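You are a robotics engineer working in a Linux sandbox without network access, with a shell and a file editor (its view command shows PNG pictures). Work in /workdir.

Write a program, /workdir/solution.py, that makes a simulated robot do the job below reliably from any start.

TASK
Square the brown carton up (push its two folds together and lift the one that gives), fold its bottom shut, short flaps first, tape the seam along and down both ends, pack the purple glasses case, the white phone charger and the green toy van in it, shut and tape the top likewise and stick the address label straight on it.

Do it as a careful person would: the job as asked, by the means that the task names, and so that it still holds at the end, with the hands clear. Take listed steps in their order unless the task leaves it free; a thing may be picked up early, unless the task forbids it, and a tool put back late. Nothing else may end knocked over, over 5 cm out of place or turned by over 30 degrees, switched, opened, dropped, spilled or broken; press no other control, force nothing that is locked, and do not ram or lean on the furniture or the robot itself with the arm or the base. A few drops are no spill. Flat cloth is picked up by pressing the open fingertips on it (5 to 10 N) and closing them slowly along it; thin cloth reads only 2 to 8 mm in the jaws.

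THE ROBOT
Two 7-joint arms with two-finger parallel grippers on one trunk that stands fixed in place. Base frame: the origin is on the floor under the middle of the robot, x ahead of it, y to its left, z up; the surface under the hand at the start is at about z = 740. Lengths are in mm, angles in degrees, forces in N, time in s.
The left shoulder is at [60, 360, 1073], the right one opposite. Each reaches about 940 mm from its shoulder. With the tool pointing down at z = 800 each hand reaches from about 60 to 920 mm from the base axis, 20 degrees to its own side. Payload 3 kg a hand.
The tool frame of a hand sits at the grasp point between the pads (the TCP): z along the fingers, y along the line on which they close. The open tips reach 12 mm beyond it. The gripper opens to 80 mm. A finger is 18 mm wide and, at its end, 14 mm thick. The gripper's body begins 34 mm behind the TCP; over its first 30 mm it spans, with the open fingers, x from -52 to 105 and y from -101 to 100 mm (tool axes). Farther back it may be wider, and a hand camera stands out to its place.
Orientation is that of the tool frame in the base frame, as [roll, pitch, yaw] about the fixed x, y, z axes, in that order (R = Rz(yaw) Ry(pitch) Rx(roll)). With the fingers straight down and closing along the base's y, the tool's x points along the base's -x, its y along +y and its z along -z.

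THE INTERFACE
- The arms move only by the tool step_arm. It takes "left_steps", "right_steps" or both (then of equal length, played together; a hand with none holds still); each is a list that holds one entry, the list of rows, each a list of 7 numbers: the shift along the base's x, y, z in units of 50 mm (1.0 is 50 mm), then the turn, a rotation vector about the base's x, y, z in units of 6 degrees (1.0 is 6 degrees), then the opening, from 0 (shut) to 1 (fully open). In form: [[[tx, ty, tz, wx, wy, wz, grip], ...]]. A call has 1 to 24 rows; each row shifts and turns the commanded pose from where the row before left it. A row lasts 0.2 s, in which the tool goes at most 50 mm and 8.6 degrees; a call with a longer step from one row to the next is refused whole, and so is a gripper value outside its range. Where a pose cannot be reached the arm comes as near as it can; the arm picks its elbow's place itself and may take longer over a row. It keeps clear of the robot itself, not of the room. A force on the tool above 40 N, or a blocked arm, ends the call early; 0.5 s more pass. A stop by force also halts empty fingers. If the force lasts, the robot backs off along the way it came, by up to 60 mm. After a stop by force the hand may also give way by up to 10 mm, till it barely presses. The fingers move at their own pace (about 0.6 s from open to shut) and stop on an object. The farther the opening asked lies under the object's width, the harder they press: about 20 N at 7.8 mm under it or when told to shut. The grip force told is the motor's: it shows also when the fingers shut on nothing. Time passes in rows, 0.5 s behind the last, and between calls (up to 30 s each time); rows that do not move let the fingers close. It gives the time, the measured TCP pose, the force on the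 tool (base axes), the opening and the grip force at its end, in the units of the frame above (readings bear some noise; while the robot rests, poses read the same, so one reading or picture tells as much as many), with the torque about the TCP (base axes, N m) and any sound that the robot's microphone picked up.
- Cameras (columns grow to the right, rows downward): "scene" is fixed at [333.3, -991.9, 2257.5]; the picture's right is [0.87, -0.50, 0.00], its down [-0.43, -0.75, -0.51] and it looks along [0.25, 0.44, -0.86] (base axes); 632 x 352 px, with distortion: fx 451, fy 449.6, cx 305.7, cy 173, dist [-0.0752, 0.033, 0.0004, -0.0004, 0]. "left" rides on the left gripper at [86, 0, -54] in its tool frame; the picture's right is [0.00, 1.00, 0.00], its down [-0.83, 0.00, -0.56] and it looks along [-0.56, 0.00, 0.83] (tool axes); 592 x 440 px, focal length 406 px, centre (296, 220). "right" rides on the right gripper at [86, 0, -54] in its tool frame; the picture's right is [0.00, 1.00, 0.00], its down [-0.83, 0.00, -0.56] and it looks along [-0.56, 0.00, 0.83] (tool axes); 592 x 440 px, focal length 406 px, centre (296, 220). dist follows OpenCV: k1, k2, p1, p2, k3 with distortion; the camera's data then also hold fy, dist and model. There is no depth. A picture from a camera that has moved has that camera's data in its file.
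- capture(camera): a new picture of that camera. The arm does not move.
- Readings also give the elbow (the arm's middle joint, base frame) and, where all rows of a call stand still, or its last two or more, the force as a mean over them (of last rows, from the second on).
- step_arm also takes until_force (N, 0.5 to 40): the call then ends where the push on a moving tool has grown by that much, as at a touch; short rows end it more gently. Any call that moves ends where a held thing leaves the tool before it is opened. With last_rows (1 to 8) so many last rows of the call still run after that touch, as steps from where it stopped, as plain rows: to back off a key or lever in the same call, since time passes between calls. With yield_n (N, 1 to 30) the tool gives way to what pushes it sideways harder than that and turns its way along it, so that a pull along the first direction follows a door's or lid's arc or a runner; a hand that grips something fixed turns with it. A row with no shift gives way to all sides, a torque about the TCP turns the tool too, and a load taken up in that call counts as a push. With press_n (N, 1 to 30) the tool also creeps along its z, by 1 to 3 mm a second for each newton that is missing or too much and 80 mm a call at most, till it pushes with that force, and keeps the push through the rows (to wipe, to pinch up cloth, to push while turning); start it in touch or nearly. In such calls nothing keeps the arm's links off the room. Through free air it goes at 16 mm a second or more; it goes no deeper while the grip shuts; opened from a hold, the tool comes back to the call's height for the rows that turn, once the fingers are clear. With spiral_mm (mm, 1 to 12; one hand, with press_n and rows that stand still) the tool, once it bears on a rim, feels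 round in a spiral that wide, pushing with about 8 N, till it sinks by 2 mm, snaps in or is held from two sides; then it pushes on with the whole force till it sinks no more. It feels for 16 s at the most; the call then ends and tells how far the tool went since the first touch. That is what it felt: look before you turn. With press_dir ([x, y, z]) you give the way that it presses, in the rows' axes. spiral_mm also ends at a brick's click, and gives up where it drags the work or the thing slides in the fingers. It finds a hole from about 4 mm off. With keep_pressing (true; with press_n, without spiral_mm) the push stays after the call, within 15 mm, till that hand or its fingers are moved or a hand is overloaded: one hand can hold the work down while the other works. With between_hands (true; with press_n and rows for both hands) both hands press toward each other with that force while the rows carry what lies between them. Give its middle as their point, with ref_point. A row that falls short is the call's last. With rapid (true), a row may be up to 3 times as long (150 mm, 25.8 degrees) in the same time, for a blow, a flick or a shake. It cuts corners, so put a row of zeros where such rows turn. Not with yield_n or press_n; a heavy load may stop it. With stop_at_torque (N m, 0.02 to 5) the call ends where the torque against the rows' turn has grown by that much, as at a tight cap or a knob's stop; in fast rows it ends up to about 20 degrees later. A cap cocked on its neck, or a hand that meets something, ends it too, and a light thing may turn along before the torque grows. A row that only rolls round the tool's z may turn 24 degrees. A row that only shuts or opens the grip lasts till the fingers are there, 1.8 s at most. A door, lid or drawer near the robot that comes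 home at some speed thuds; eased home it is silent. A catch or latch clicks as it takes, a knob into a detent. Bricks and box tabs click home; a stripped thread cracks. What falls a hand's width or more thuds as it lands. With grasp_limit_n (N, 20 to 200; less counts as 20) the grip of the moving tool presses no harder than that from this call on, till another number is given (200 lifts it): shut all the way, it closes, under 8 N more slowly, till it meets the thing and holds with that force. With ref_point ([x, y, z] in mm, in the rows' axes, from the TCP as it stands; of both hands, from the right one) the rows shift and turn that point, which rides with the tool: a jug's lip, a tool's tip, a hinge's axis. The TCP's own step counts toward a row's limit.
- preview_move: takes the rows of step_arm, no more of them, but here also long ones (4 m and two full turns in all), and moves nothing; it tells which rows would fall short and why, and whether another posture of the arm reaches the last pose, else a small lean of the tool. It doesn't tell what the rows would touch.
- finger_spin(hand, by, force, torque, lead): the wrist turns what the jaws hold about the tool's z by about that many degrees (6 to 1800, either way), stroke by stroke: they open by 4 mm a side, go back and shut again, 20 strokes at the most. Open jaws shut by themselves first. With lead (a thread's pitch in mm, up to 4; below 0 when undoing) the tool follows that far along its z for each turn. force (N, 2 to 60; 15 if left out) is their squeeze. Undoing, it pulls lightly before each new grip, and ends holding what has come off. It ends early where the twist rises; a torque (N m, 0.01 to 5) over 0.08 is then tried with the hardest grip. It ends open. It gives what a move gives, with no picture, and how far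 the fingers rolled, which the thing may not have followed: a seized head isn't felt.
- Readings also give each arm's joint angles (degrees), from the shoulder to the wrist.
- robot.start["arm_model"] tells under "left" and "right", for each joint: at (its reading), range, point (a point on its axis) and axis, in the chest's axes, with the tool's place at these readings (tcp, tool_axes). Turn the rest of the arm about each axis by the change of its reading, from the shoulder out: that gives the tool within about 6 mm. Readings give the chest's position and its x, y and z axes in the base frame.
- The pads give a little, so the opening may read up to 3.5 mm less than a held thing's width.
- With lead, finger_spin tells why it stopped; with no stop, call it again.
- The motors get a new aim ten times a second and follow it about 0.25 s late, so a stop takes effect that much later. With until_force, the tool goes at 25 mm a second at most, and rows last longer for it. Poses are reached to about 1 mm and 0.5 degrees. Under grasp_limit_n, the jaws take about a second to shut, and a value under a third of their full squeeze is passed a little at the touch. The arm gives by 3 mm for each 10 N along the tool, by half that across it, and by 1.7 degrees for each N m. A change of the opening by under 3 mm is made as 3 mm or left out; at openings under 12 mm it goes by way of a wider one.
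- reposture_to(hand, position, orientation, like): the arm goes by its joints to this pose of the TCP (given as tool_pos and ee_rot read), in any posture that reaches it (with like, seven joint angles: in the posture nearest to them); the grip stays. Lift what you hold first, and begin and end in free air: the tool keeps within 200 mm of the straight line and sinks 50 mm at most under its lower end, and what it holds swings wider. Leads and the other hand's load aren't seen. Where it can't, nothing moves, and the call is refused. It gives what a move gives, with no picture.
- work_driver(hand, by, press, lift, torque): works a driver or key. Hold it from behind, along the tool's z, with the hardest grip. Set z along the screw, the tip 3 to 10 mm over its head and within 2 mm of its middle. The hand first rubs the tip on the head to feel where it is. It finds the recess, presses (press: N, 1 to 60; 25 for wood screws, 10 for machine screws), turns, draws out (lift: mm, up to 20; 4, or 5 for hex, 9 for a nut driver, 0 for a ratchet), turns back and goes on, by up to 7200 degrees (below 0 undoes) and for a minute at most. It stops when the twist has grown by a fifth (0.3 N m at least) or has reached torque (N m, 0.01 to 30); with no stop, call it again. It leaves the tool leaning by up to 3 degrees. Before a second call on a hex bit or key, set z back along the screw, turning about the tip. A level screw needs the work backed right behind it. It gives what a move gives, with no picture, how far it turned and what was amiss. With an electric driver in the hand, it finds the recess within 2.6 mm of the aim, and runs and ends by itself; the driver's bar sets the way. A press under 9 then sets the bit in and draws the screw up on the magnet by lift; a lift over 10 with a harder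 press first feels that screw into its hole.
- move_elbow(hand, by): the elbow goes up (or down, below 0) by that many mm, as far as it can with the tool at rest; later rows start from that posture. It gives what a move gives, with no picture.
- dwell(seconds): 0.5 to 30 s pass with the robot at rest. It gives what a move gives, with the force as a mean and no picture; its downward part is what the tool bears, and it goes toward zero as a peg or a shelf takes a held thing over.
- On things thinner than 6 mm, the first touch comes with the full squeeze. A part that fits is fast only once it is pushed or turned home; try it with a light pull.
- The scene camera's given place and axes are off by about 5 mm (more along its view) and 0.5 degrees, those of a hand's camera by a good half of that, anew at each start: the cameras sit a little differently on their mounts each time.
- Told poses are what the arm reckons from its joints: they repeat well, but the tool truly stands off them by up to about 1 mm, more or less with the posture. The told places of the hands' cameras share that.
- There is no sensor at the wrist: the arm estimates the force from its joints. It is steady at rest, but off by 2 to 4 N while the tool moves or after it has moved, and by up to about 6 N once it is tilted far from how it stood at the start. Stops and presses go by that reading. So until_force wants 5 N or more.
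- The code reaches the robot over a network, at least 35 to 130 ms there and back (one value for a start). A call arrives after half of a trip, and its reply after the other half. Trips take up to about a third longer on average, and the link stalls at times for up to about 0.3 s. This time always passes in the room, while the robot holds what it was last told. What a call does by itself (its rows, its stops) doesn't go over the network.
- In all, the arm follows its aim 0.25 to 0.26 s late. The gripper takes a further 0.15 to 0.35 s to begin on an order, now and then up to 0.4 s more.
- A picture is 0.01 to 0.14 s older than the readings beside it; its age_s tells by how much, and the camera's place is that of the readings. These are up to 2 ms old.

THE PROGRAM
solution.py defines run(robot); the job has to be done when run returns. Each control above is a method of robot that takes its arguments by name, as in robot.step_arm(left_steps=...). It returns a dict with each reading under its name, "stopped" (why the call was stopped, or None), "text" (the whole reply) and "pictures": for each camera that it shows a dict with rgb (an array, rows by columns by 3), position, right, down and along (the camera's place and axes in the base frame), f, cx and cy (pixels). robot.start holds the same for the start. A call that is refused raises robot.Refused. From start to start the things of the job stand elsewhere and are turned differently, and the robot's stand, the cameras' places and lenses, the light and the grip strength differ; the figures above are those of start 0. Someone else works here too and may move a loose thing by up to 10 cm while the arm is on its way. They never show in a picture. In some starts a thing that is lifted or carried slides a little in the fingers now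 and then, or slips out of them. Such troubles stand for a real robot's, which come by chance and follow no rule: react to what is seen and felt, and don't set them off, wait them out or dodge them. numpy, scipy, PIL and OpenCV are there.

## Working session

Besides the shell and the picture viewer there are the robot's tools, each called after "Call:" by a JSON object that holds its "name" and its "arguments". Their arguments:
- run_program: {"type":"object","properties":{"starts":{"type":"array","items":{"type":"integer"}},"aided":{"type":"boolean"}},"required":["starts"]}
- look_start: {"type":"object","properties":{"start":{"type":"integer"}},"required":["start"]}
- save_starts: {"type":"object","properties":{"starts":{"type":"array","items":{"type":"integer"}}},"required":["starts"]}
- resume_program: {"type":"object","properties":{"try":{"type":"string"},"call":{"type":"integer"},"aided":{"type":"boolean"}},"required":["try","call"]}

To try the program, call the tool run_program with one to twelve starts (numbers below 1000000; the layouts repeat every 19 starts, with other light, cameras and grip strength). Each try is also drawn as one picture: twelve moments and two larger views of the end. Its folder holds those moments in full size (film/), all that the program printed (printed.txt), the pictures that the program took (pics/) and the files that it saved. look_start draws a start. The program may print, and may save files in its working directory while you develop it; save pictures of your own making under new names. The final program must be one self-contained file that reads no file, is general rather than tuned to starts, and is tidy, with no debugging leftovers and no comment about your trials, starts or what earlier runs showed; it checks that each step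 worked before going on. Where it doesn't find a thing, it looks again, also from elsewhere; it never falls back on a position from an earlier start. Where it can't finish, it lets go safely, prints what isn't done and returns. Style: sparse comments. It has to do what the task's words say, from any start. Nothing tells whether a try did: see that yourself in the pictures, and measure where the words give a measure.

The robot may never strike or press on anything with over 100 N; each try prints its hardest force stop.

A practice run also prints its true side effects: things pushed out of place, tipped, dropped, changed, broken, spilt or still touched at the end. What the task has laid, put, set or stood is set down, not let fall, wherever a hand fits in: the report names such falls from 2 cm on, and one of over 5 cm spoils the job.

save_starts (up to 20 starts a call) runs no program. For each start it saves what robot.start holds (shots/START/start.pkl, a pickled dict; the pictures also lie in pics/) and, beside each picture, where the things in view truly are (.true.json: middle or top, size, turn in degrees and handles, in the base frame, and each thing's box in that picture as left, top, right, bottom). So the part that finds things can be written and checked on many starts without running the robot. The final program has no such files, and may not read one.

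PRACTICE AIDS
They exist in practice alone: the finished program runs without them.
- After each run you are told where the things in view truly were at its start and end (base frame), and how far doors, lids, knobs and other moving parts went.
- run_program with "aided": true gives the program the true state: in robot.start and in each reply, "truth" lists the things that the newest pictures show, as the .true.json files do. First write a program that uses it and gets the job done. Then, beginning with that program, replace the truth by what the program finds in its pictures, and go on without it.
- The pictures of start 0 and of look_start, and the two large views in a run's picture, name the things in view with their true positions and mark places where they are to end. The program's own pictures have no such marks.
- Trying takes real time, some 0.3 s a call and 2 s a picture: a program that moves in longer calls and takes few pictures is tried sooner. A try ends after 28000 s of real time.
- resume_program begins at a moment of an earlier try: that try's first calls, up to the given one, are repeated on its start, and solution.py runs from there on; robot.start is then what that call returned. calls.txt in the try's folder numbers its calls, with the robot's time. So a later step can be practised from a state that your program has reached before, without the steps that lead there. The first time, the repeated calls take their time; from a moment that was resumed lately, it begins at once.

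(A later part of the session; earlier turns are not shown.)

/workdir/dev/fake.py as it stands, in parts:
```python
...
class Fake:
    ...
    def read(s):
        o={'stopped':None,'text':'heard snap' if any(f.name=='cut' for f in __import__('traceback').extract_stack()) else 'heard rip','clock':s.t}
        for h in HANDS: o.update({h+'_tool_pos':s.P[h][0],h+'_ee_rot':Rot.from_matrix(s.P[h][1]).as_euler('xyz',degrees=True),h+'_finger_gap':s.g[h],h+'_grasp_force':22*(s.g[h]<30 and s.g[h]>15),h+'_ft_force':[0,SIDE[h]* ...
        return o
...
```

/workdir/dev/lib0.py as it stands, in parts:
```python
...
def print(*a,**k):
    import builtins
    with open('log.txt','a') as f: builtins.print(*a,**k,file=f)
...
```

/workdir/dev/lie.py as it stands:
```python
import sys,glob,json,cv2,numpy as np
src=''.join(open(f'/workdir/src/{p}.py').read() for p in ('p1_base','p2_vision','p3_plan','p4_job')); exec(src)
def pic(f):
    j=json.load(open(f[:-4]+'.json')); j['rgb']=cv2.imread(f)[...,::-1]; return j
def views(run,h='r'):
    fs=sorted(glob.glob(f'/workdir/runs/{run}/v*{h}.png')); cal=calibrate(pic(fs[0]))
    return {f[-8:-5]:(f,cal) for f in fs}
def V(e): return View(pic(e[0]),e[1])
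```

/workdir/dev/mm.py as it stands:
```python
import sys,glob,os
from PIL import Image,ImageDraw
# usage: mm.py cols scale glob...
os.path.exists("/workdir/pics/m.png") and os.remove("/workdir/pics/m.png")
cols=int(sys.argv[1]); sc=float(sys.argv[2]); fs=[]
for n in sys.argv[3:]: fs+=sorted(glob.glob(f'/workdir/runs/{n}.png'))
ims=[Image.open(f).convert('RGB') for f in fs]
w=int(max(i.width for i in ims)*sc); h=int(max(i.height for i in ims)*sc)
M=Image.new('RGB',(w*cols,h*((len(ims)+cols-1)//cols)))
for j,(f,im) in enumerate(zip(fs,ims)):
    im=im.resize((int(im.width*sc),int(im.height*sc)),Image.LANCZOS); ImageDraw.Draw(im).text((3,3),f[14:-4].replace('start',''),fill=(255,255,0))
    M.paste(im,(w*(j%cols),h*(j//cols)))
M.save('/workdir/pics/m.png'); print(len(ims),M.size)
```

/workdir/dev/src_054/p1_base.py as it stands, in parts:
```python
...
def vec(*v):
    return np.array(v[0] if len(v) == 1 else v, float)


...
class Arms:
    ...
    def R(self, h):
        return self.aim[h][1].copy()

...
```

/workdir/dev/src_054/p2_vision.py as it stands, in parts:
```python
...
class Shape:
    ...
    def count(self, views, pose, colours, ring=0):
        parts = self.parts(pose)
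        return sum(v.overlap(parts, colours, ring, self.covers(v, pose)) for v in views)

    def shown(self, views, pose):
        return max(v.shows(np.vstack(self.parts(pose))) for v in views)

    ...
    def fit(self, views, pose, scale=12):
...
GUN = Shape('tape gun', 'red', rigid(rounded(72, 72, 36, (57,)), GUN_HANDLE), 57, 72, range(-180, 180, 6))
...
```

View /workdir/pics/m.png

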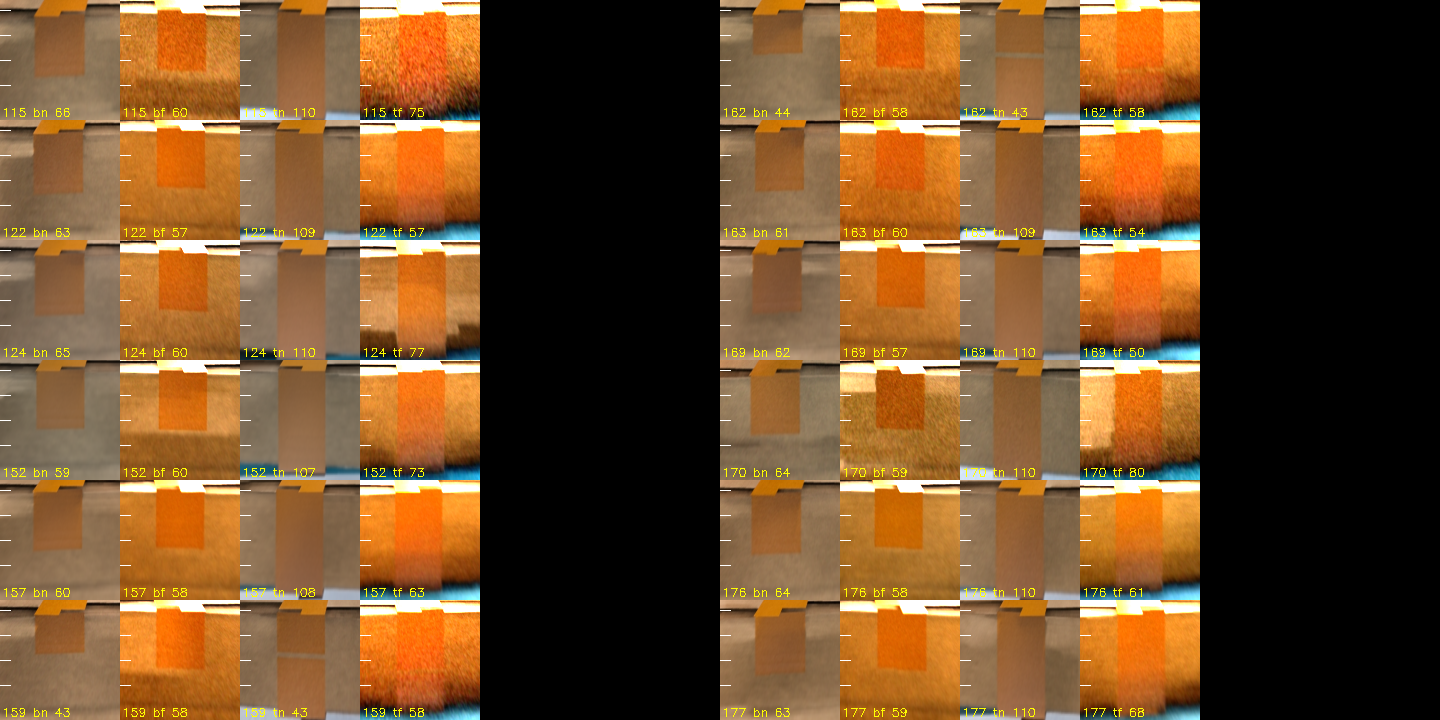

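```bash
cd /workdir; dev/lg 054_start170 tape_bottom q | cut -c1-175 | sed -e 's/|bbf.*@/@/' | head -150
```

```text
# 054_start170
== tape_bottom
100 t221 look_from:123 L 640,22,1167 F0,1,-1 g80.0/0 q19,25,18,71,-12,88,-54 R 641,-280,1166 F-1,-1,1 g80.0/0 q-6,5,16,98,-6,78,-78 @671,-130,927 bf-7 
   see carton 0.93 [ 671.8 -129.4   -7.5   53.8   46. ] true @671,-130,927 bf-7 0.1s
103 t224 tape:583 L 597,-118,1026 F0,2,0 g80.0/0 q35,34,9,77,-6,70,37 R 641,-410,1166 F1,1,0 g80.0/0 q-12,4,10,100,-6,76,-92 @671,-130,927 bf-7 
104 t226 tape:584 L 597,-119,941 F-2,2,12 g79.2/0 q35,38,9,83,-6,59,38 | @671,-131,927 bf-7 
105 t227 tape:585 L 597,-119,941 F-3,3,14 g79.2/0 q35,38,9,83,-6,59,38 | @671,-131,927 bf-7 
106 t228 tape:585 L 597,-119,941 F-3,3,16 g79.2/0 q35,38,9,83,-6,59,38 | @671,-131,927 bf-7 
107 t232 look_from:123 R 831,-626,940 F0,0,2 g80.0/0 q-24,63,12,41,-12,72,-168 | @671,-132,927 bf-7 
   see tape gun 0.93 [ 864.3 -653.5  158.9] true ([827.0, -660.0, 769.0], -5.0, 0) 0.0s
109 t234 grip_gun:526 R 834,-622,828 F1,0,1 g49.9/0 q-24,72,12,40,-13,64,-174 | @671,-132,927 bf-7 
110 t236 take:203 R 832,-622,807 F-1,0,3 g49.9/0 q-24,73,12,41,-13,61,-173 @671,-132,927 bf-7 TOUCH
111 t238 release:226 R 831,-621,825 F0,0,1 g49.9/0 q-24,70,12,44,-13,62,-173 @671,-132,927 bf-7 
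112 t241 look_from:123 R 834,-619,940 F0,0,1 g80.0/0 q-24,63,13,41,-12,72,-174 @671,-132,927 bf-7 
   see tape gun 0.95 [ 864.1 -653.3  164.6] true ([827.0, -660.0, 769.0], -5.0, 0) 0.0s
114 t243 grip_gun:526 R 839,-610,828 F0,1,2 g49.9/0 q-23,73,14,39,-13,64,-179 @671,-132,927 bf-7 
115 t245 take:203 R 837,-609,807 F1,0,2 g49.9/0 q-23,74,13,40,-14,62,-179 @671,-132,927 bf-7 TOUCH
116 t247 release:226 R 836,-609,826 F0,0,2 g49.9/0 q-24,71,14,44,-14,62,-179 @671,-132,927 bf-7 
117 t250 look_from:123 R 835,-612,940 F2,0,1 g80.0/0 q-24,62,14,43,-13,71,-179 @671,-132,927 bf-7 
   see tape gun 0.96 [ 863.3 -653.   167.8] true ([826.0, -659.0, 769.0], -5.0, 0) 0.0s
119 t252 grip_gun:526 R 840,-602,828 F1,-1,1 g49.9/0 q-23,72,14,42,-14,63,-181 @671,-132,927 bf-7 
120 t254 take:203 R 838,-602,807 F1,0,2 g49.9/0 q-23,73,14,42,-15,61,-181 @671,-132,927 bf-7 stopped in row 3 (right hand): the force on the tool passed its limit
FAILED stopped in row 3 (right hand): the force on the tool passed its limit at 40 N (the readings are from after the stop); the commanded pose is now the measured one
124 t257 release:226 R 834,-600,866 F0,-1,0 g75.0/0 q-25,64,15,50,-14,62,-180 @671,-132,927 bf-7 
125 t259 let_go:976 R 808,-592,1099 F0,-1,-1 g75.0/0 q-24,50,16,42,-12,85,-181 @672,-132,927 bf-7 
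126 t264 let_go:979 R 536,-490,1176 F1,0,0 g75.0/0 q-19,-12,4,117,1,75,-16 @672,-132,927 bf-7 
127 t266 release:226 L 597,-120,1007 F0,0,-1 g80.0/0 q35,34,9,79,-6,67,37 @671,-132,927 bf-7 
128 t267 let_go:976 L 597,-119,1097 F0,0,-1 g80.0/0 q35,32,9,69,-5,79,37 @671,-132,927 bf-7 
129 t269 let_go:979 L 536,170,1176 F0,-1,0 g80.0/0 q20,-9,2,114,0,75,22 @671,-132,927 bf-7 
130 t272 look_from:123 L 641,20,1168 F0,0,0 g80.0/0 q24,25,10,70,-8,88,-56 R 641,-280,1168 F0,-2,1 g80.0/0 q-4,5,14,98,-6,78,-78 @671,-132,927 bf-7 
   see carton 0.94 [ 672.2 -130.6   -7.5   54.9   51.9] true @671,-132,927 bf-7 0.1s
133 t276 tape:583 L 598,-121,1028 F0,0,1 g80.0/0 q40,34,3,76,-1,70,35 R 641,-410,1168 F1,1,0 g80.0/0 q-11,4,8,100,-6,77,-92 @671,-132,927 bf-7 
134 t278 tape:584 L 598,-122,941 F0,2,11 g79.2/0 q40,38,3,82,-2,60,35 | @671,-132,927 bf-7 
135 t279 tape:585 L 598,-122,941 F0,2,14 g79.0/0 q40,38,3,82,-2,60,35 | @671,-132,927 bf-7 
136 t280 tape:585 L 598,-122,941 F0,2,15 g79.0/0 q40,38,3,82,-2,60,35 | @671,-132,927 bf-7 
137 t284 look_from:123 R 836,-609,940 F-1,0,0 g80.0/0 q-23,62,13,43,-11,71,-182 | @671,-132,927 bf-7 
   see tape gun 0.96 [ 863.4 -653.1  172.2] true ([827.0, -660.0, 769.0], -5.0, 0) 0.0s
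139 t286 grip_gun:526 R 843,-593,829 F1,-1,0 g49.9/0 q-22,71,13,42,-13,62,-185 | @671,-132,927 bf-7 
140 t288 take:203 R 841,-592,807 F1,-1,3 g49.9/0 q-22,73,12,42,-13,61,-185 @671,-132,927 bf-7 TOUCH
141 t290 release:226 R 839,-592,826 F0,0,1 g49.9/0 q-23,69,13,46,-13,60,-185 @671,-132,927 bf-7 
142 t293 look_from:123 R 838,-603,940 F0,1,2 g80.0/0 q-23,63,14,40,-12,73,-186 @671,-133,927 bf-7 
   see tape gun 0.96 [ 863.6 -652.9  177. ] true ([827.0, -660.0, 769.0], -5.0, 0) 0.0s
144 t295 grip_gun:526 R 846,-582,828 F1,0,0 g49.9/0 q-22,73,14,39,-13,64,-189 @671,-132,927 bf-7 
145 t297 take:203 R 845,-581,807 F1,0,2 g49.9/0 q-22,74,14,40,-14,62,-189 @672,-132,927 bf-7 TOUCH
146 t299 release:226 R 842,-582,827 F0,1,0 g49.9/0 q-22,70,14,44,-14,62,-189 @671,-133,927 bf-7 
147 t302 look_from:123 R 839,-597,940 F1,1,0 g80.0/0 q-24,63,15,41,-13,72,-191 @672,-133,927 bf-7 
   see tape gun 0.95 [ 863.2 -652.4  180.8] true ([826.0, -659.0, 769.0], -5.0, 0) 0.0s
149 t304 grip_gun:526 R 848,-573,828 F0,0,0 g49.9/0 q-22,71,15,42,-14,63,-192 @672,-133,927 bf-7 
150 t306 take:203 R 847,-573,803 F1,0,2 g49.9/0 q-22,74,15,42,-14,60,-192 @672,-133,927 bf-7 TOUCH
151 t308 release:226 R 844,-573,822 F0,0,0 g49.9/0 q-23,70,15,46,-14,61,-192 @672,-133,927 bf-7 
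152 t311 look_from:123 R 840,-592,940 F1,0,1 g80.0/0 q-24,63,16,42,-13,73,-194 @672,-133,927 bf-7 
   see tape gun 0.95 [ 862.3 -660.4  172.3] true ([825.0, -668.0, 769.0], -4.0, 0) 0.0s
154 t313 grip_gun:526 R 841,-597,828 F0,0,1 g49.9/0 q-23,72,14,41,-13,64,-186 @672,-133,927 bf-7 
155 t315 take:203 R 839,-597,807 F-1,-1,2 g50.1/1 q-23,74,14,40,-14,62,-186 @672,-133,927 bf-7 TOUCH
156 t317 release:226 R 837,-597,827 F0,1,0 g49.9/0 q-24,70,14,45,-14,62,-186 @672,-133,927 bf-7 
157 t320 look_from:123 R 836,-608,940 F0,0,1 g80.0/0 q-24,62,15,43,-13,71,-186 @672,-133,927 bf-7 
   see tape gun 0.96 [ 862.3 -660.6  174.8] true ([825.0, -668.0, 769.0], -4.0, 0) 0.0s
159 t322 grip_gun:526 R 844,-592,829 F1,1,0 g49.9/0 q-23,71,15,42,-14,62,-188 @672,-133,927 bf-7 
160 t324 take:203 R 843,-592,807 F0,0,1 g50.1/0 q-23,74,14,42,-15,61,-188 @672,-133,927 bf-7 TOUCH
161 t326 release:226 R 840,-592,826 F1,0,1 g49.9/0 q-24,70,15,46,-14,61,-187 @672,-133,927 bf-7 
FAILED the tape gun could not be picked up
165 t329 release:226 R 834,-591,885 F0,0,0 g75.0/0 q-25,62,16,52,-14,63,-187 @672,-133,927 bf-7 
166 t331 let_go:976 R 809,-584,1100 F0,1,1 g75.0/0 q-25,49,18,43,-12,84,-188 @672,-133,927 bf-7 
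167 t336 let_go:979 R 536,-490,1176 F2,0,0 g75.0/0 q-19,-12,4,117,1,75,-16 @672,-133,927 bf-7 
168 t338 release:226 L 600,-124,1012 F0,0,0 g80.0/0 q40,35,3,77,-2,68,35 @672,-133,927 bf-7 
169 t340 let_go:976 L 599,-124,1098 F0,1,0 g80.0/0 q40,33,3,67,-2,79,35 @672,-133,927 bf-7 
170 t342 let_go:979 L 536,170,1176 F-1,0,0 g80.0/0 q20,-9,1,113,0,76,22 @672,-133,927 bf-7 
171 t345 look_from:123 L 642,19,1168 F0,1,1 g80.0/0 q25,24,10,71,-8,88,-56 R 643,-280,1168 F0,-1,-1 g80.0/0 q-4,5,14,98,-6,78,-78 @672,-133,927 bf-7 
   see carton 0.94 [ 673.1 -131.5   -7.5   55.6   51.6] true @672,-133,927 bf-7 0.1s
174 t348 tape:583 L 597,-122,1028 F0,1,0 g80.0/0 q40,34,2,76,-2,70,36 R 643,-410,1167 F0,2,1 g80.0/0 q-11,4,8,100,-6,76,-92 @672,-133,927 bf-7 
175 t351 tape:584 L 598,-122,942 F0,0,11 g79.0/0 q40,38,2,82,-2,59,36 | @672,-133,927 bf-7 
176 t352 tape:585 L 598,-123,941 F-4,1,13 g79.0/0 q40,38,2,82,-2,59,36 | @672,-133,927 bf-7 
177 t352 tape:585 L 598,-123,941 F-4,1,15 g79.0/0 q40,38,2,82,-2,59,36 | @672,-133,927 bf-7 
178 t356 look_from:123 R 838,-605,941 F0,0,1 g80.0/0 q-24,62,14,42,-12,72,-189 | @672,-134,927 bf-7 
   see tape gun 0.96 [ 862.7 -660.9  178. ] true ([826.0, -668.0, 769.0], -5.0, 0) 0.0s
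180 t358 grip_gun:526 R 845,-585,829 F0,0,1 g49.9/0 q-22,72,14,41,-13,63,-191 | @672,-134,927 bf-7 
181 t360 take:203 R 844,-585,807 F0,0,3 g49.9/0 q-22,74,13,41,-13,61,-190 @672,-134,927 bf-7 TOUCH
182 t362 release:226 R 842,-584,825 F0,0,0 g49.9/0 q-23,70,14,46,-13,61,-190 @672,-134,927 bf-7 
183 t366 look_from:123 R 838,-602,940 F0,-1,1 g80.0/0 q-24,62,15,42,-12,72,-192 @672,-134,927 bf-7 
   see tape gun 0.96 [ 863.2 -666.8  181.3] true ([826.0, -674.0, 769.0], -4.0, 0) 0.0s
185 t368 grip_gun:526 R 846,-583,829 F0,0,1 g49.9/0 q-22,72,15,41,-14,64,-194 @672,-134,927 bf-7 
186 t370 take:203 R 844,-580,802 F-1,1,4 g49.9/0 q-22,74,14,42,-14,61,-194 @672,-134,927 bf-7 TOUCH
187 t371 release:226 R 841,-582,820 F0,0,1 g49.9/0 q-23,70,15,45,-14,61,-194 @672,-134,927 bf-7 
188 t375 look_from:123 R 837,-605,940 F0,0,1 g80.0/0 q-24,63,16,40,-13,73,-196 @672,-134,927 bf-7 
   see tape gun 0.96 [ 862.3 -674.5  183. ] true ([825.0, -682.0, 769.0], -5.0, 0) 0.0s
190 t377 grip_gun:526 R 844,-586,827 F1,1,1 g49.9/0 q-23,73,15,40,-14,64,-196 @672,-134,927 bf-7 
191 t379 take:203 R 842,-586,801 F1,1,3 g49.9/0 q-22,75,15,40,-14,62,-196 @672,-134,927 bf-7 stopped in row 4 (right hand): the force on the tool passed its limit
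FAILED stopped in row 4 (right hand): the force on the tool passed its limit at 40 N (the readings are from after the stop); the commanded pose is now the measured one
195 t381 release:226 R 838,-586,859 F1,0,1 g74.9/0 q-24,66,16,49,-14,63,-195 @672,-134,927 bf-7 
196 t383 let_go:976 R 809,-578,1098 F1,0,1 g74.9/0 q-25,49,18,43,-12,85,-196 @672,-134,927 bf-7 
197 t388 let_go:979 R 536,-490,1176 F1,0,1 g74.9/0 q-19,-12,3,117,1,75,-16 @673,-134,927 bf-7 
198 t390 release:226 L 598,-124,1008 F-1,0,0 g80.0/0 q40,35,3,78,-2,67,36 @673,-134,927 bf-7 
199 t392 let_go:976 L 598,-124,1097 F-1,0,-1 g80.0/0 q40,33,3,68,-2,78,35 @673,-134,927 bf-7 
200 t394 let_go:979 L 535,170,1176 F0,0,0 g80.0/0 q20,-9,2,113,0,76,22 @673,-134,927 bf-7 
201 t397 look_from:123 L 644,19,1167 F-1,1,-1 g80.0/0 q24,25,10,69,-8,89,-56 R 644,-281,1168 F0,0,0 g79.8/0 q-4,6,14,97,-6,78,-78 @673,-134,927 bf-7 
   see carton 0.94 [ 673.1 -132.2   -7.6   54.3   51.7] true @673,-134,927 bf-7 0.1s
204 t400 tape:583 L 599,-122,1028 F0,0,2 g80.0/0 q40,34,2,76,-2,70,35 R 644,-411,1168 F0,1,2 g79.8/0 q-11,4,8,99,-6,76,-91 @673,-134,927 bf-7 
205 t403 tape:584 L 599,-123,941 F-3,2,13 g79.2/0 q40,38,2,82,-2,60,36 | @673,-134,927 bf-7 
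206 t404 tape:585 L 599,-123,941 F-3,2,14 g79.2/0 q40,38,2,82,-2,59,36 | @673,-134,927 bf-7 
207 t405 tape:585 L 599,-123,941 F-3,2,15 g79.2/0 q40,39,2,82,-2,60,36 | @673,-134,927 bf-7 
208 t409 look_from:123 R 836,-608,941 F1,-1,0 g79.8/0 q-24,62,15,42,-12,72,-198 | @673,-134,927 bf-7 
   see tape gun 0.94 [ 859.5 -701.2  162.4] true ([822.0, -708.0, 769.0], -7.0, 0) 0.0s
210 t412 look_from:123 R 821,-652,940 F0,-1,2 g79.8/0 q-26,63,11,41,-10,72,-180 | @673,-134,927 bf-7 
   see tape gun 0.94 [ 858.7 -702.4   -7.3] true ([822.0, -708.0, 769.0], -7.0, 0) 0.1s
212 t417 grip_gun:526 R 747,-716,828 F-1,1,2 g49.9/0 q-20,65,-13,51,11,69,-23 | @673,-134,927 bf-7 
213 t420 take:203 R 742,-715,768 F1,0,1 g49.9/0 q-20,71,-15,50,14,65,-24 | @673,-134,927 bf-7 
214 t423 take:205 R 741,-715,768 F-2,0,7 g22.1/36 q-20,71,-15,50,14,65,-24 | @673,-134,927 bf-7 
215 t423 take:209 R 741,-715,768 F1,-1,2 g22.1/36 q-20,71,-15,50,14,65,-24 | @673,-134,927 bf-7 
216 t425 slide_gun:537 R 704,-697,768 F0,0,3 g22.1/36 q-17,59,-15,72,14,55,-26 | @673,-134,927 bf-7 
217 t428 release:226 R 715,-698,897 F0,0,0 g49.9/0 q-16,50,-16,70,12,67,-25 | @673,-134,927 bf-7 
218 t431 look_from:123 R 734,-701,940 F0,1,1 g80.0/0 q-17,52,-16,60,11,75,-24 | @673,-134,927 bf-7 
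   see tape gun 0.92 [ 820.5 -685.8   -7.9] true ([785.0, -690.0, 769.0], -7.0, 0) 0.0s
220 t432 grip_gun:526 R 748,-704,829 F0,0,2 g49.9/0 q-19,64,-14,53,12,68,-22 | @673,-134,927 bf-7 
221 t435 take:203 R 743,-704,768 F0,0,2 g49.9/0 q-19,69,-13,53,12,64,-22 | @673,-134,927 bf-7 
222 t437 take:205 R 742,-703,768 F-2,1,7 g22.1/36 q-19,69,-13,54,12,64,-22 | @673,-134,927 bf-7 
223 t438 take:209 R 743,-703,768 F0,0,3 g22.1/35 q-19,69,-13,53,12,64,-22 | @673,-134,927 bf-7 
   gun 0.295
225 t443 take_gun:552 R 581,-597,926 F0,0,-4 g22.1/36 q-9,60,-20,53,-1,127,-21 | @673,-134,927 bf-7 
226 t448 approach:59 R 797,-372,946 F1,-2,-5 g22.1/36 q-22,63,6,64,82,100,43 | @673,-134,927 bf-7 
227 t451 approach:59 R 835,-156,1060 F2,-2,-4 g22.1/36 q-7,52,12,68,90,81,55 | @673,-134,927 bf-7 
   gun 0.281
229 t452 up_far_end:70 R 812,-153,1061 F4,-2,-5 g22.1/35 q-8,48,12,76,90,82,47 | @673,-134,927 bf-7 
230 t455 up_far_end:71 R 800,-151,1088 F7,-2,-5 g22.2/37 q-8,43,13,80,91,81,46 | @672,-134,927 bf-7 heard: rip, rip
231 t459 up_far_end:78 R 813,-152,1127 F2,-1,-4 g22.1/36 q-8,42,14,76,91,80,58 | @673,-134,927 bf-7 heard: rip
232 t459 up_far_end:80 R 813,-152,1124 F2,-1,0 g22.1/36 q-8,42,14,76,91,80,58 | @673,-134,927 bf-7 
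233 t460 up_far_end:80 R 813,-152,1124 F2,-2,4 g22.1/36 q-8,42,14,76,91,80,58 | @673,-134,927 bf-7 heard: rip
234 t463 up_far_end:82 R 759,-145,1124 F3,-2,4 g22.1/36 q-10,33,15,92,93,81,50 | @673,-134,927 bf-7 heard: rip
235 t468 tape:592 L 682,-68,948 F-1,1,1 g80.0/0 q4,43,31,88,33,43,-95 | @673,-133,927 bf-7 
236 t469 tape:594 L 682,-68,943 F-3,1,8 g80.0/0 q4,44,31,88,33,43,-96 | @673,-134,927 bf-7 
237 t470 tape:595 L 683,-68,943 F-2,0,14 g80.0/0 q4,44,31,88,33,43,-96 | @673,-134,927 bf-7 
238 t471 tape:595 L 684,-69,943 F-2,0,18 g80.0/0 q4,44,31,88,33,43,-96 | @673,-134,927 bf-7 
239 t476 along_and_down:88 R 580,-122,1084 F2,-1,2 g22.1/36 q-12,10,17,129,96,85,-8 | @673,-132,927 bf-7 heard: rip, rip
240 t478 along_and_down:88 R 539,-116,1060 F3,-2,3 g22.1/36 q-12,7,17,136,97,85,-23 | @673,-132,927 bf-7 heard: rip
241 t481 along_and_down:89 R 422,-100,1060 F2,-2,2 g22.1/36 q-9,-11,19,157,104,88,-26 | @673,-132,927 bf-7 heard: rip, rip
242 t486 along_and_down:90 R 375,-94,1006 F2,0,-4 g22.1/36 q-8,-8,20,163,106,87,-48 | @673,-132,927 bf-7 
243 t488 along_and_down:92 R 381,-94,982 F-3,0,-3 g22.1/36 q-8,-1,20,161,104,87,-52 | @676,-133,927 bf-6 heard: rip
244 t490 cut:100 R 415,-100,1024 F-3,-1,-5 g22.1/36 q-9,-5,18,157,104,88,-27 | @676,-133,927 bf-6 heard: rip
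245 t493 cut:100 R 449,-104,1047 F-3,0,-3 g22.1/36 q-9,-4,17,152,103,88,-10 | @676,-133,927 bf-6 heard: rip, snap
246 t494 cut:102 R 421,-101,1042 F3,-1,-4 g22.1/36 q-8,-7,18,157,105,88,-12 | @676,-133,927 bf-6 
247 t497 cut:103 R 421,-363,1140 F2,-1,-4 g22.1/36 q-25,-11,-10,145,68,113,-7 | @676,-133,927 bf-6 
248 t501 put:219 R 757,-705,899 F0,0,-3 g22.1/36 q-20,62,-14,46,11,77,-22 | @676,-133,927 bf-6 
249 t504 lower:194 R 746,-703,779 F0,1,-4 g22.1/36 q-20,69,-13,52,11,65,-22 | @676,-133,927 bf-6 
250 t505 lower:195 R 746,-703,769 F1,0,-1 g22.1/36 q-20,70,-12,52,11,64,-22 | @676,-133,927 bf-6 TOUCH
251 t508 release:226 R 758,-704,897 F0,1,1 g49.9/0 q-20,62,-13,46,10,77,-22 | @676,-133,927 bf-6 
252 t511 look_from:123 R 732,-702,940 F0,1,1 g80.0/0 q-19,51,-13,60,9,74,-23 | @676,-133,927 bf-6 
   see tape gun 0.93 [ 824.6 -686.3   -8. ] true ([789.0, -691.0, 769.0], -8.0, 0) 0.0s
254 t513 grip_gun:526 R 713,-699,829 F2,0,1 g49.9/0 q-19,54,-12,72,9,60,-24 | @676,-133,927 bf-6 
255 t516 take:203 R 708,-698,768 F-1,0,2 g49.9/0 q-19,60,-11,71,10,55,-24 | @676,-133,927 bf-6 
256 t518 take:205 R 707,-697,768 F0,0,1 g22.1/36 q-19,60,-11,71,10,55,-24 | @676,-133,927 bf-6 
257 t519 take:209 R 707,-697,768 F1,0,1 g22.1/36 q-19,60,-11,71,10,55,-24 | @676,-133,927 bf-6 
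```

```bash
cd /workdir; dev/lg 054_start159 pack_van q | cut -c1-175 | head -24; dev/lg 054_start124 tape_top | cut -c1-150 | sed -e 's/|btf.*@/@/' | sed -n 8,100p
```

```text
# 054_start159
== pack_van
232 t495 look_from:123 L 704,63,993 F0,2,1 g79.8/0 q18,41,17,71,-32,82,-55 |btf-45 ftf-45 @654,-132,843 tf0 
233 t498 look_from:123 L 757,131,905 F0,2,1 g79.8/0 q-2,39,24,97,-46,32,-123 |btf-45 ftf-45 @654,-132,746 bl-89 
   see toy van 0.97 [775.7 130.7   6.4] true ([776.0, 132.0, 759.0], 6.0, 0) 0.0s
235 t504 look_from:123 L 761,134,984 F0,2,0 g79.8/0 q14,57,8,41,-6,96,16 |btf-45 ftf-45 @654,-132,843 tf0 
236 t506 look_from:123 L 770,131,907 F-1,1,0 g79.8/0 q11,52,9,62,0,74,43 |btf-45 ftf-45 @654,-132,746 bl-89 
   see toy van 0.94 [777.1 131.4   7.6] true ([776.0, 132.0, 759.0], 6.0, 0) 0.0s
238 t508 pick:241 L 766,130,834 F0,1,1 g59.8/0 q14,52,5,75,-5,54,48 |btf-45 ftf-45 @654,-132,742 bf0 
239 t511 take:203 L 766,130,774 F0,1,2 g59.8/0 q15,58,4,73,-5,49,48 |btf-45 ftf-45 @654,-132,742 bf0 
240 t512 take:205 L 766,130,774 F0,0,2 g34.3/40 q15,58,4,73,-5,50,48 |btf-45 ftf-45 @654,-132,742 bf0 stopped in row 2 (left hand): the force on the tool passed its limit at 4
FAILED stopped in row 2 (left hand): the force on the tool passed its limit at 40 N (the readings are from after the stop); the commanded pose is now the measured one
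244 t515 release:226 R 625,-407,1224 F0,1,-1 g80.1/0 q-28,1,25,95,-5,84,-92 |btf-45 @654,-132,742 bf0 
245 t515 let_go:976 R 625,-407,1224 F0,1,0 g80.1/0 q-28,1,25,95,-5,84,-92 |btf-45 @654,-132,742 bf0 
246 t518 let_go:979 R 536,-490,1176 F0,0,0 g80.1/0 q-17,-12,2,117,0,76,-15 |btf-45 @654,-132,742 bf0 
247 t520 release:226 L 766,130,834 F1,0,1 g59.3/0 q15,52,5,75,-4,54,48 |btf-45 @654,-132,742 bf0 
248 t523 let_go:976 L 766,130,1100 F0,0,1 g59.3/0 q15,40,5,55,-3,85,47 |btf-45 ftf-45 @654,-132,843 tf0 
249 t525 let_go:979 L 536,170,1176 F1,1,2 g59.3/0 q18,-9,4,113,1,76,21 |btf-45 ftf-45 @654,-132,843 tf0 
250 t531 look_from:123 L 754,128,944 F2,1,1 g80.1/0 q14,32,6,99,-26,31,-134 |btf-45 @654,-132,746 bl-89 
251 t532 look_from:123 L 754,129,906 F1,2,2 g80.1/0 q14,35,5,99,-28,28,-132 |btf-45 @654,-132,742 bf0 
   see toy van 0.96 [777.3 134.2  28.4] true ([777.0, 135.0, 759.0], 28.0, 0) 0.0s
253 t535 look_from:123 L 757,124,905 F1,2,1 g80.1/0 q22,38,-1,93,-28,38,-110 |btf-45 @654,-132,742 bf0 
   see toy van 0.97 [777.4 134.1  28. ] true ([777.0, 135.0, 759.0], 28.0, 0) 0.0s
255 t537 look_from:123 L 804,148,904 F0,2,1 g80.1/0 q10,54,9,61,-8,66,-133 |btf-45 @654,-132,742 bf0 
276 t608 look_from:123 R 758,-607,940 F-1,0,0 g80.0/0 @650,-128,742 bf0 
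   see tape gun 0.94 [ 843.6 -591.2   -7.3] true ([811.0, -595.0, 769.0], -7.0, 0) 0.0s
278 t609 grip_gun:526 R 772,-608,829 F-1,-2,0 g50.1/0 @650,-128,742 bf0 
279 t612 take:203 R 767,-608,769 F0,-1,1 g50.1/0 @650,-128,742 bf0 
280 t614 take:205 R 767,-608,769 F0,0,0 g22.0/27 @650,-128,742 bf0 
281 t615 take:209 R 767,-608,769 F0,-1,0 g22.0/27 @650,-128,742 bf0 
   gun 0.257
283 t620 take_gun:552 R 600,-534,926 F-1,-2,-7 g22.0/27 @650,-128,742 bf0 
284 t625 approach:59 R 820,-326,948 F-1,-2,-5 g22.0/27 @650,-128,742 bf0 
285 t628 approach:59 R 815,-128,976 F-1,-2,-4 g22.0/27 @650,-128,742 bf0 
   gun 0.247
287 t629 up_far_end:70 R 793,-128,977 F-1,-2,-4 g22.0/28 @650,-128,742 bf0 
288 t632 up_far_end:71 R 771,-128,1005 F4,-3,-6 g22.8/27 @650,-128,742 bf0 heard: rip, rip
289 t636 up_far_end:78 R 793,-127,1043 F-1,-1,-3 g22.0/27 @650,-128,742 bf0 heard: rip
290 t637 up_far_end:80 R 793,-127,1043 F-1,-1,3 g22.0/27 @650,-128,742 bf0 heard: rip
291 t640 up_far_end:82 R 739,-128,1044 F1,-3,4 g22.0/27 @650,-128,742 bf0 heard: rip
292 t645 tape:592 L 650,-66,863 F2,2,4 g80.0/0 @650,-128,843 tf0 
293 t646 tape:594 L 651,-66,859 F1,2,16 g80.0/0 @650,-128,746 bl-88 
294 t647 tape:595 L 650,-66,859 F1,2,18 g80.0/0 @650,-128,746 bl-88 
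295 t652 along_and_down:88 R 558,-130,1000 F0,-2,1 g22.4/27 @650,-128,746 bl-88 heard: rip
296 t654 along_and_down:88 R 516,-132,977 F-1,-2,0 g22.4/28 @650,-128,746 bl-88 heard: rip
297 t657 along_and_down:89 R 398,-133,977 F0,-3,2 g22.4/27 @650,-128,746 bl-88 heard: rip, rip
298 t662 along_and_down:90 R 349,-132,923 F-6,-3,-4 g22.0/27 @650,-128,746 bl-88 heard: rip
299 t664 along_and_down:92 R 356,-132,899 F-7,-1,-3 g22.1/27 @656,-128,746 bl-88 heard: rip
300 t667 cut:100 R 391,-132,941 F-4,-1,-6 g22.1/27 @656,-128,746 bl-88 heard: rip
301 t669 cut:100 R 424,-132,963 F-5,-3,-4 g22.2/27 @656,-128,746 bl-88 heard: snap
302 t670 cut:102 R 396,-132,959 F1,-3,-5 g22.2/27 @656,-128,746 bl-88 
303 t673 cut:103 R 434,-392,1057 F-2,-2,-6 g22.1/27 @656,-128,746 bl-88 
304 t676 put:219 R 779,-611,900 F1,-1,0 g0.0/21 @656,-128,746 bl-88 stopped in row 12 (right hand): the held thing left the t
FAILED stopped in row 12 (right hand): the held thing left the tool; the commanded pose is now the measured one
308 t679 release:226 R 783,-611,959 F0,-2,-2 g25.0/0 @656,-128,843 tf1 
309 t681 let_go:976 R 761,-603,1099 F1,0,-1 g25.0/0 @656,-128,843 tf1 
310 t684 let_go:979 R 536,-490,1176 F1,0,0 g25.0/0 @656,-128,843 tf1 
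311 t686 release:226 L 650,-24,901 F2,2,4 g80.0/0 @656,-128,843 tf1 
312 t688 let_go:976 L 651,-24,1099 F1,2,3 g80.0/0 @656,-128,843 tf1 
313 t691 let_go:979 L 536,171,1176 F4,0,1 g80.0/0 |btf90  
314 t693 look_from:123 R 539,-430,1170 F0,-1,0 g79.8/0 @656,-128,843 tf1 
   see handle 0.86 [ 653.2 -702.1  160.1] true @656,-128,843 tf1 0.1s
316 t696 look_from:123 R 453,-703,1120 F-1,-1,0 g79.8/0 |btf90  
318 t699 look_from:123 R 616,-869,1120 F-1,0,0 g79.8/0 |btf90  
   spot 180 [ 766.1 -763.3  342.9] centre [ 736.3 -744.7  767.4] true [[735.0, -743.0, 767.0], -19.0, 176]
320 t705 seize_gun:640 R 669,-705,832 F1,0,0 g59.8/0 |btf90  
321 t708 take:203 R 668,-705,761 F1,0,1 g59.8/0 |btf90  
322 t711 take:205 R 668,-705,761 F1,1,1 g22.1/27 |btf90  
323 t712 take:209 R 668,-705,761 F1,1,1 g22.1/27 |btf90  
324 t717 drag_gun:655 R 629,-539,763 F0,1,0 g22.0/27 @656,-128,843 tf1 
325 t718 drag_gun:655 R 628,-543,763 F-1,1,0 g22.0/27 @656,-128,843 tf1 
326 t721 release:226 R 627,-543,894 F0,0,-2 g60.1/0 @656,-128,843 tf1 
327 t724 look_from:123 R 539,-429,1170 F0,-1,0 g80.0/0 @656,-128,843 tf1 
   see handle 0.83 [ 612.  -540.1   -0.8] true @656,-128,843 tf1 0.1s
329 t726 look_from:123 R 411,-540,1120 F0,0,0 g80.0/0 |btf90  
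331 t730 look_from:123 R 611,-740,1120 F0,0,0 g80.0/0 |btf90  
   spot 180 [ 734.6 -565.6    0.5] centre [ 700.6 -557.   767.4] true [[700.0, -556.0, 767.0], -1.0, 176]
333 t735 seize_gun:640 R 566,-540,826 F-1,0,0 g60.1/0 @656,-128,843 tf1 
334 t738 take:203 R 565,-540,756 F0,0,1 g60.1/0 @656,-128,843 tf1 
335 t741 take:205 R 565,-540,757 F0,0,0 g22.1/27 @656,-128,843 tf1 
336 t742 take:209 R 565,-540,757 F-1,0,0 g22.1/27 @656,-128,843 tf1 
337 t747 flip_gun:675 R 676,-538,1027 F-1,-1,-5 g22.0/16 @656,-128,843 tf1 
338 t748 flip_gun:675 R 696,-538,1066 F-1,0,-4 g22.0/16 @656,-128,843 tf1 
339 t754 flip_gun:676 R 697,-539,1067 F-1,0,-5 g22.0/16 @656,-128,843 tf1 
340 t758 flip_gun:676 R 766,-537,1066 F-1,1,-4 g22.0/15 @656,-128,843 tf1 
341 t764 flip_gun:679 R 565,-539,880 F1,0,-1 g22.0/16 @656,-128,843 tf1 
342 t766 flip_gun:679 R 542,-539,796 F2,-1,-1 g22.0/16 @656,-128,843 tf1 
343 t766 lower:194 R 542,-540,779 F-1,0,-1 g22.0/16 @656,-128,843 tf1 
344 t767 lower:195 R 543,-540,778 F0,0,-1 g22.0/16 @656,-128,843 tf1 TOUCH
345 t771 release:226 R 534,-540,907 F0,1,-1 g60.1/0 @656,-128,843 tf1 
346 t772 flip_gun:683 R 534,-540,907 F0,2,-1 g60.1/0 @656,-128,843 tf1 
347 t774 look_from:123 R 539,-429,1168 F0,0,0 g80.0/0 @656,-128,843 tf1 
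   see handle 0.87 [ 600.6 -542.3    0.9] true @656,-128,843 tf1 0.1s
349 t776 look_from:123 R 400,-542,1119 F2,0,-1 g80.0/0 |btf90  
351 t780 look_from:123 R 600,-743,1119 F0,0,0 g80.0/0 |btf90  
   spot 0 [ 714.7 -517.    -0.9] centre [ 680.6 -525.4  769. ] true [[688.0, -521.0, 769.0], 0.0, 0]
353 t784 look_from:123 L 621,22,1084 F2,0,0 g80.0/0 R 621,-279,1083 F0,0,1 g80.0/0 @656,-128,843 tf1 
   see carton 0.96 [ 655.6 -129.     0.5   82.7   82.8] true @656,-128,843 tf1 0.2s
356 t788 tape:583 L 576,-128,943 F3,-1,1 g80.0/0 R 621,-409,1083 F1,1,0 g80.0/0 @656,-128,843 tf1 
357 t790 tape:584 L 575,-129,857 F2,-1,2 g80.0/0 @656,-128,843 tf1 stopped in row 10 (left hand): the force on the tool passe
FAILED stopped in row 10 (left hand): the force on the tool passed its limit at 40 N (the readings are from after the stop); the commanded pose is now
361 t793 release:226 R 621,-404,1143 F0,0,-2 g80.0/0 @656,-128,843 tf1 
362 t794 let_go:976 R 621,-404,1142 F-1,0,-2 g80.0/0 @656,-128,843 tf1 
363 t796 let_go:979 R 536,-490,1176 F1,0,-1 g80.0/0 @656,-128,843 tf1 
364 t799 release:226 L 576,-129,916 F3,-1,0 g80.0/0 @656,-128,843 tf1 
365 t801 let_go:976 L 576,-129,1100 F4,-1,1 g80.0/0 @656,-128,843 tf1 
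366 t803 let_go:979 L 536,170,1176 F2,0,1 g80.0/0 |btf90  
367 t805 look_from:123 R 541,-430,1170 F-1,-2,0 g80.0/0 @656,-128,843 tf1 
   see handle 0.86 [ 600.6 -542.2    1.3] true @656,-128,843 tf1 0.1s
369 t807 look_from:123 R 401,-542,1120 F0,0,0 g80.0/0 |btf90  
371 t811 look_from:123 R 602,-742,1121 F0,-1,0 g80.0/0 |btf90  
   spot 0 [ 714.2 -516.    -0.6] centre [ 680.1 -524.7  769. ] true [[688.0, -521.0, 769.0], 0.0, 0]
373 t815 look_from:123 L 626,21,1083 F2,0,0 g80.0/0 R 626,-279,1084 F0,-1,0 g80.0/0 @656,-128,742 bf1 
   see carton 0.95 [ 656.2 -128.5    0.7   86.9   83.1] true @656,-128,843 tf1 0.1s
376 t819 tape:583 L 577,-128,943 F2,-2,2 g80.0/0 R 626,-409,1084 F1,0,-1 g80.0/0 @656,-128,843 tf1 
377 t822 tape:584 L 577,-129,857 F-2,1,12 g79.6/0 @656,-128,843 tf1 
378 t822 tape:585 L 577,-129,856 F-1,1,15 g79.6/0 @656,-128,843 tf1 
```

```bash
cd /workdir; cat > /tmp/t.py <<'E'
exec(open('/workdir/dev/lie.py').read())
np.set_printoptions(precision=1,suppress=True)
def table(L,R): return cv2.convexHull(np.float32(np.vstack([V(e).table() for e in (L['002'],R['003'])])))
r='054_start170'; L,R=views(r,'l'),views(r,'r'); t=table(L,R)
for vs in ([V(L['002']),V(R['003'])],[V(R['108'])]):
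    for q in ((864,-653,153),(862,-655,-5)):
        s,q=GUN.fit(vs,vec(q)); print('%.2f'%s,q,'shown %.2f'%GUN.shown(vs,q),GUN.count(vs,q,'red'))
E
python3 /tmp/t.py; python3 dev/mm.py 2 1 054_start170/v003r 054_start170/v108r
```

```text
0.99 [ 864.3 -653.   149.1] shown 0.37 [1321. 1310.    0.    0.]
0.94 [ 864.6 -652.7   -5.4] shown 0.92 [3723. 3623.    0.    0.]
0.92 [ 864.3 -653.5  151.7] shown 0.33 [19553. 19513.     0.     0.]
0.91 [ 864.3 -653.5   -5.6] shown 0.88 [26380. 25334.     0.     0.]
2 (1184, 440)
```

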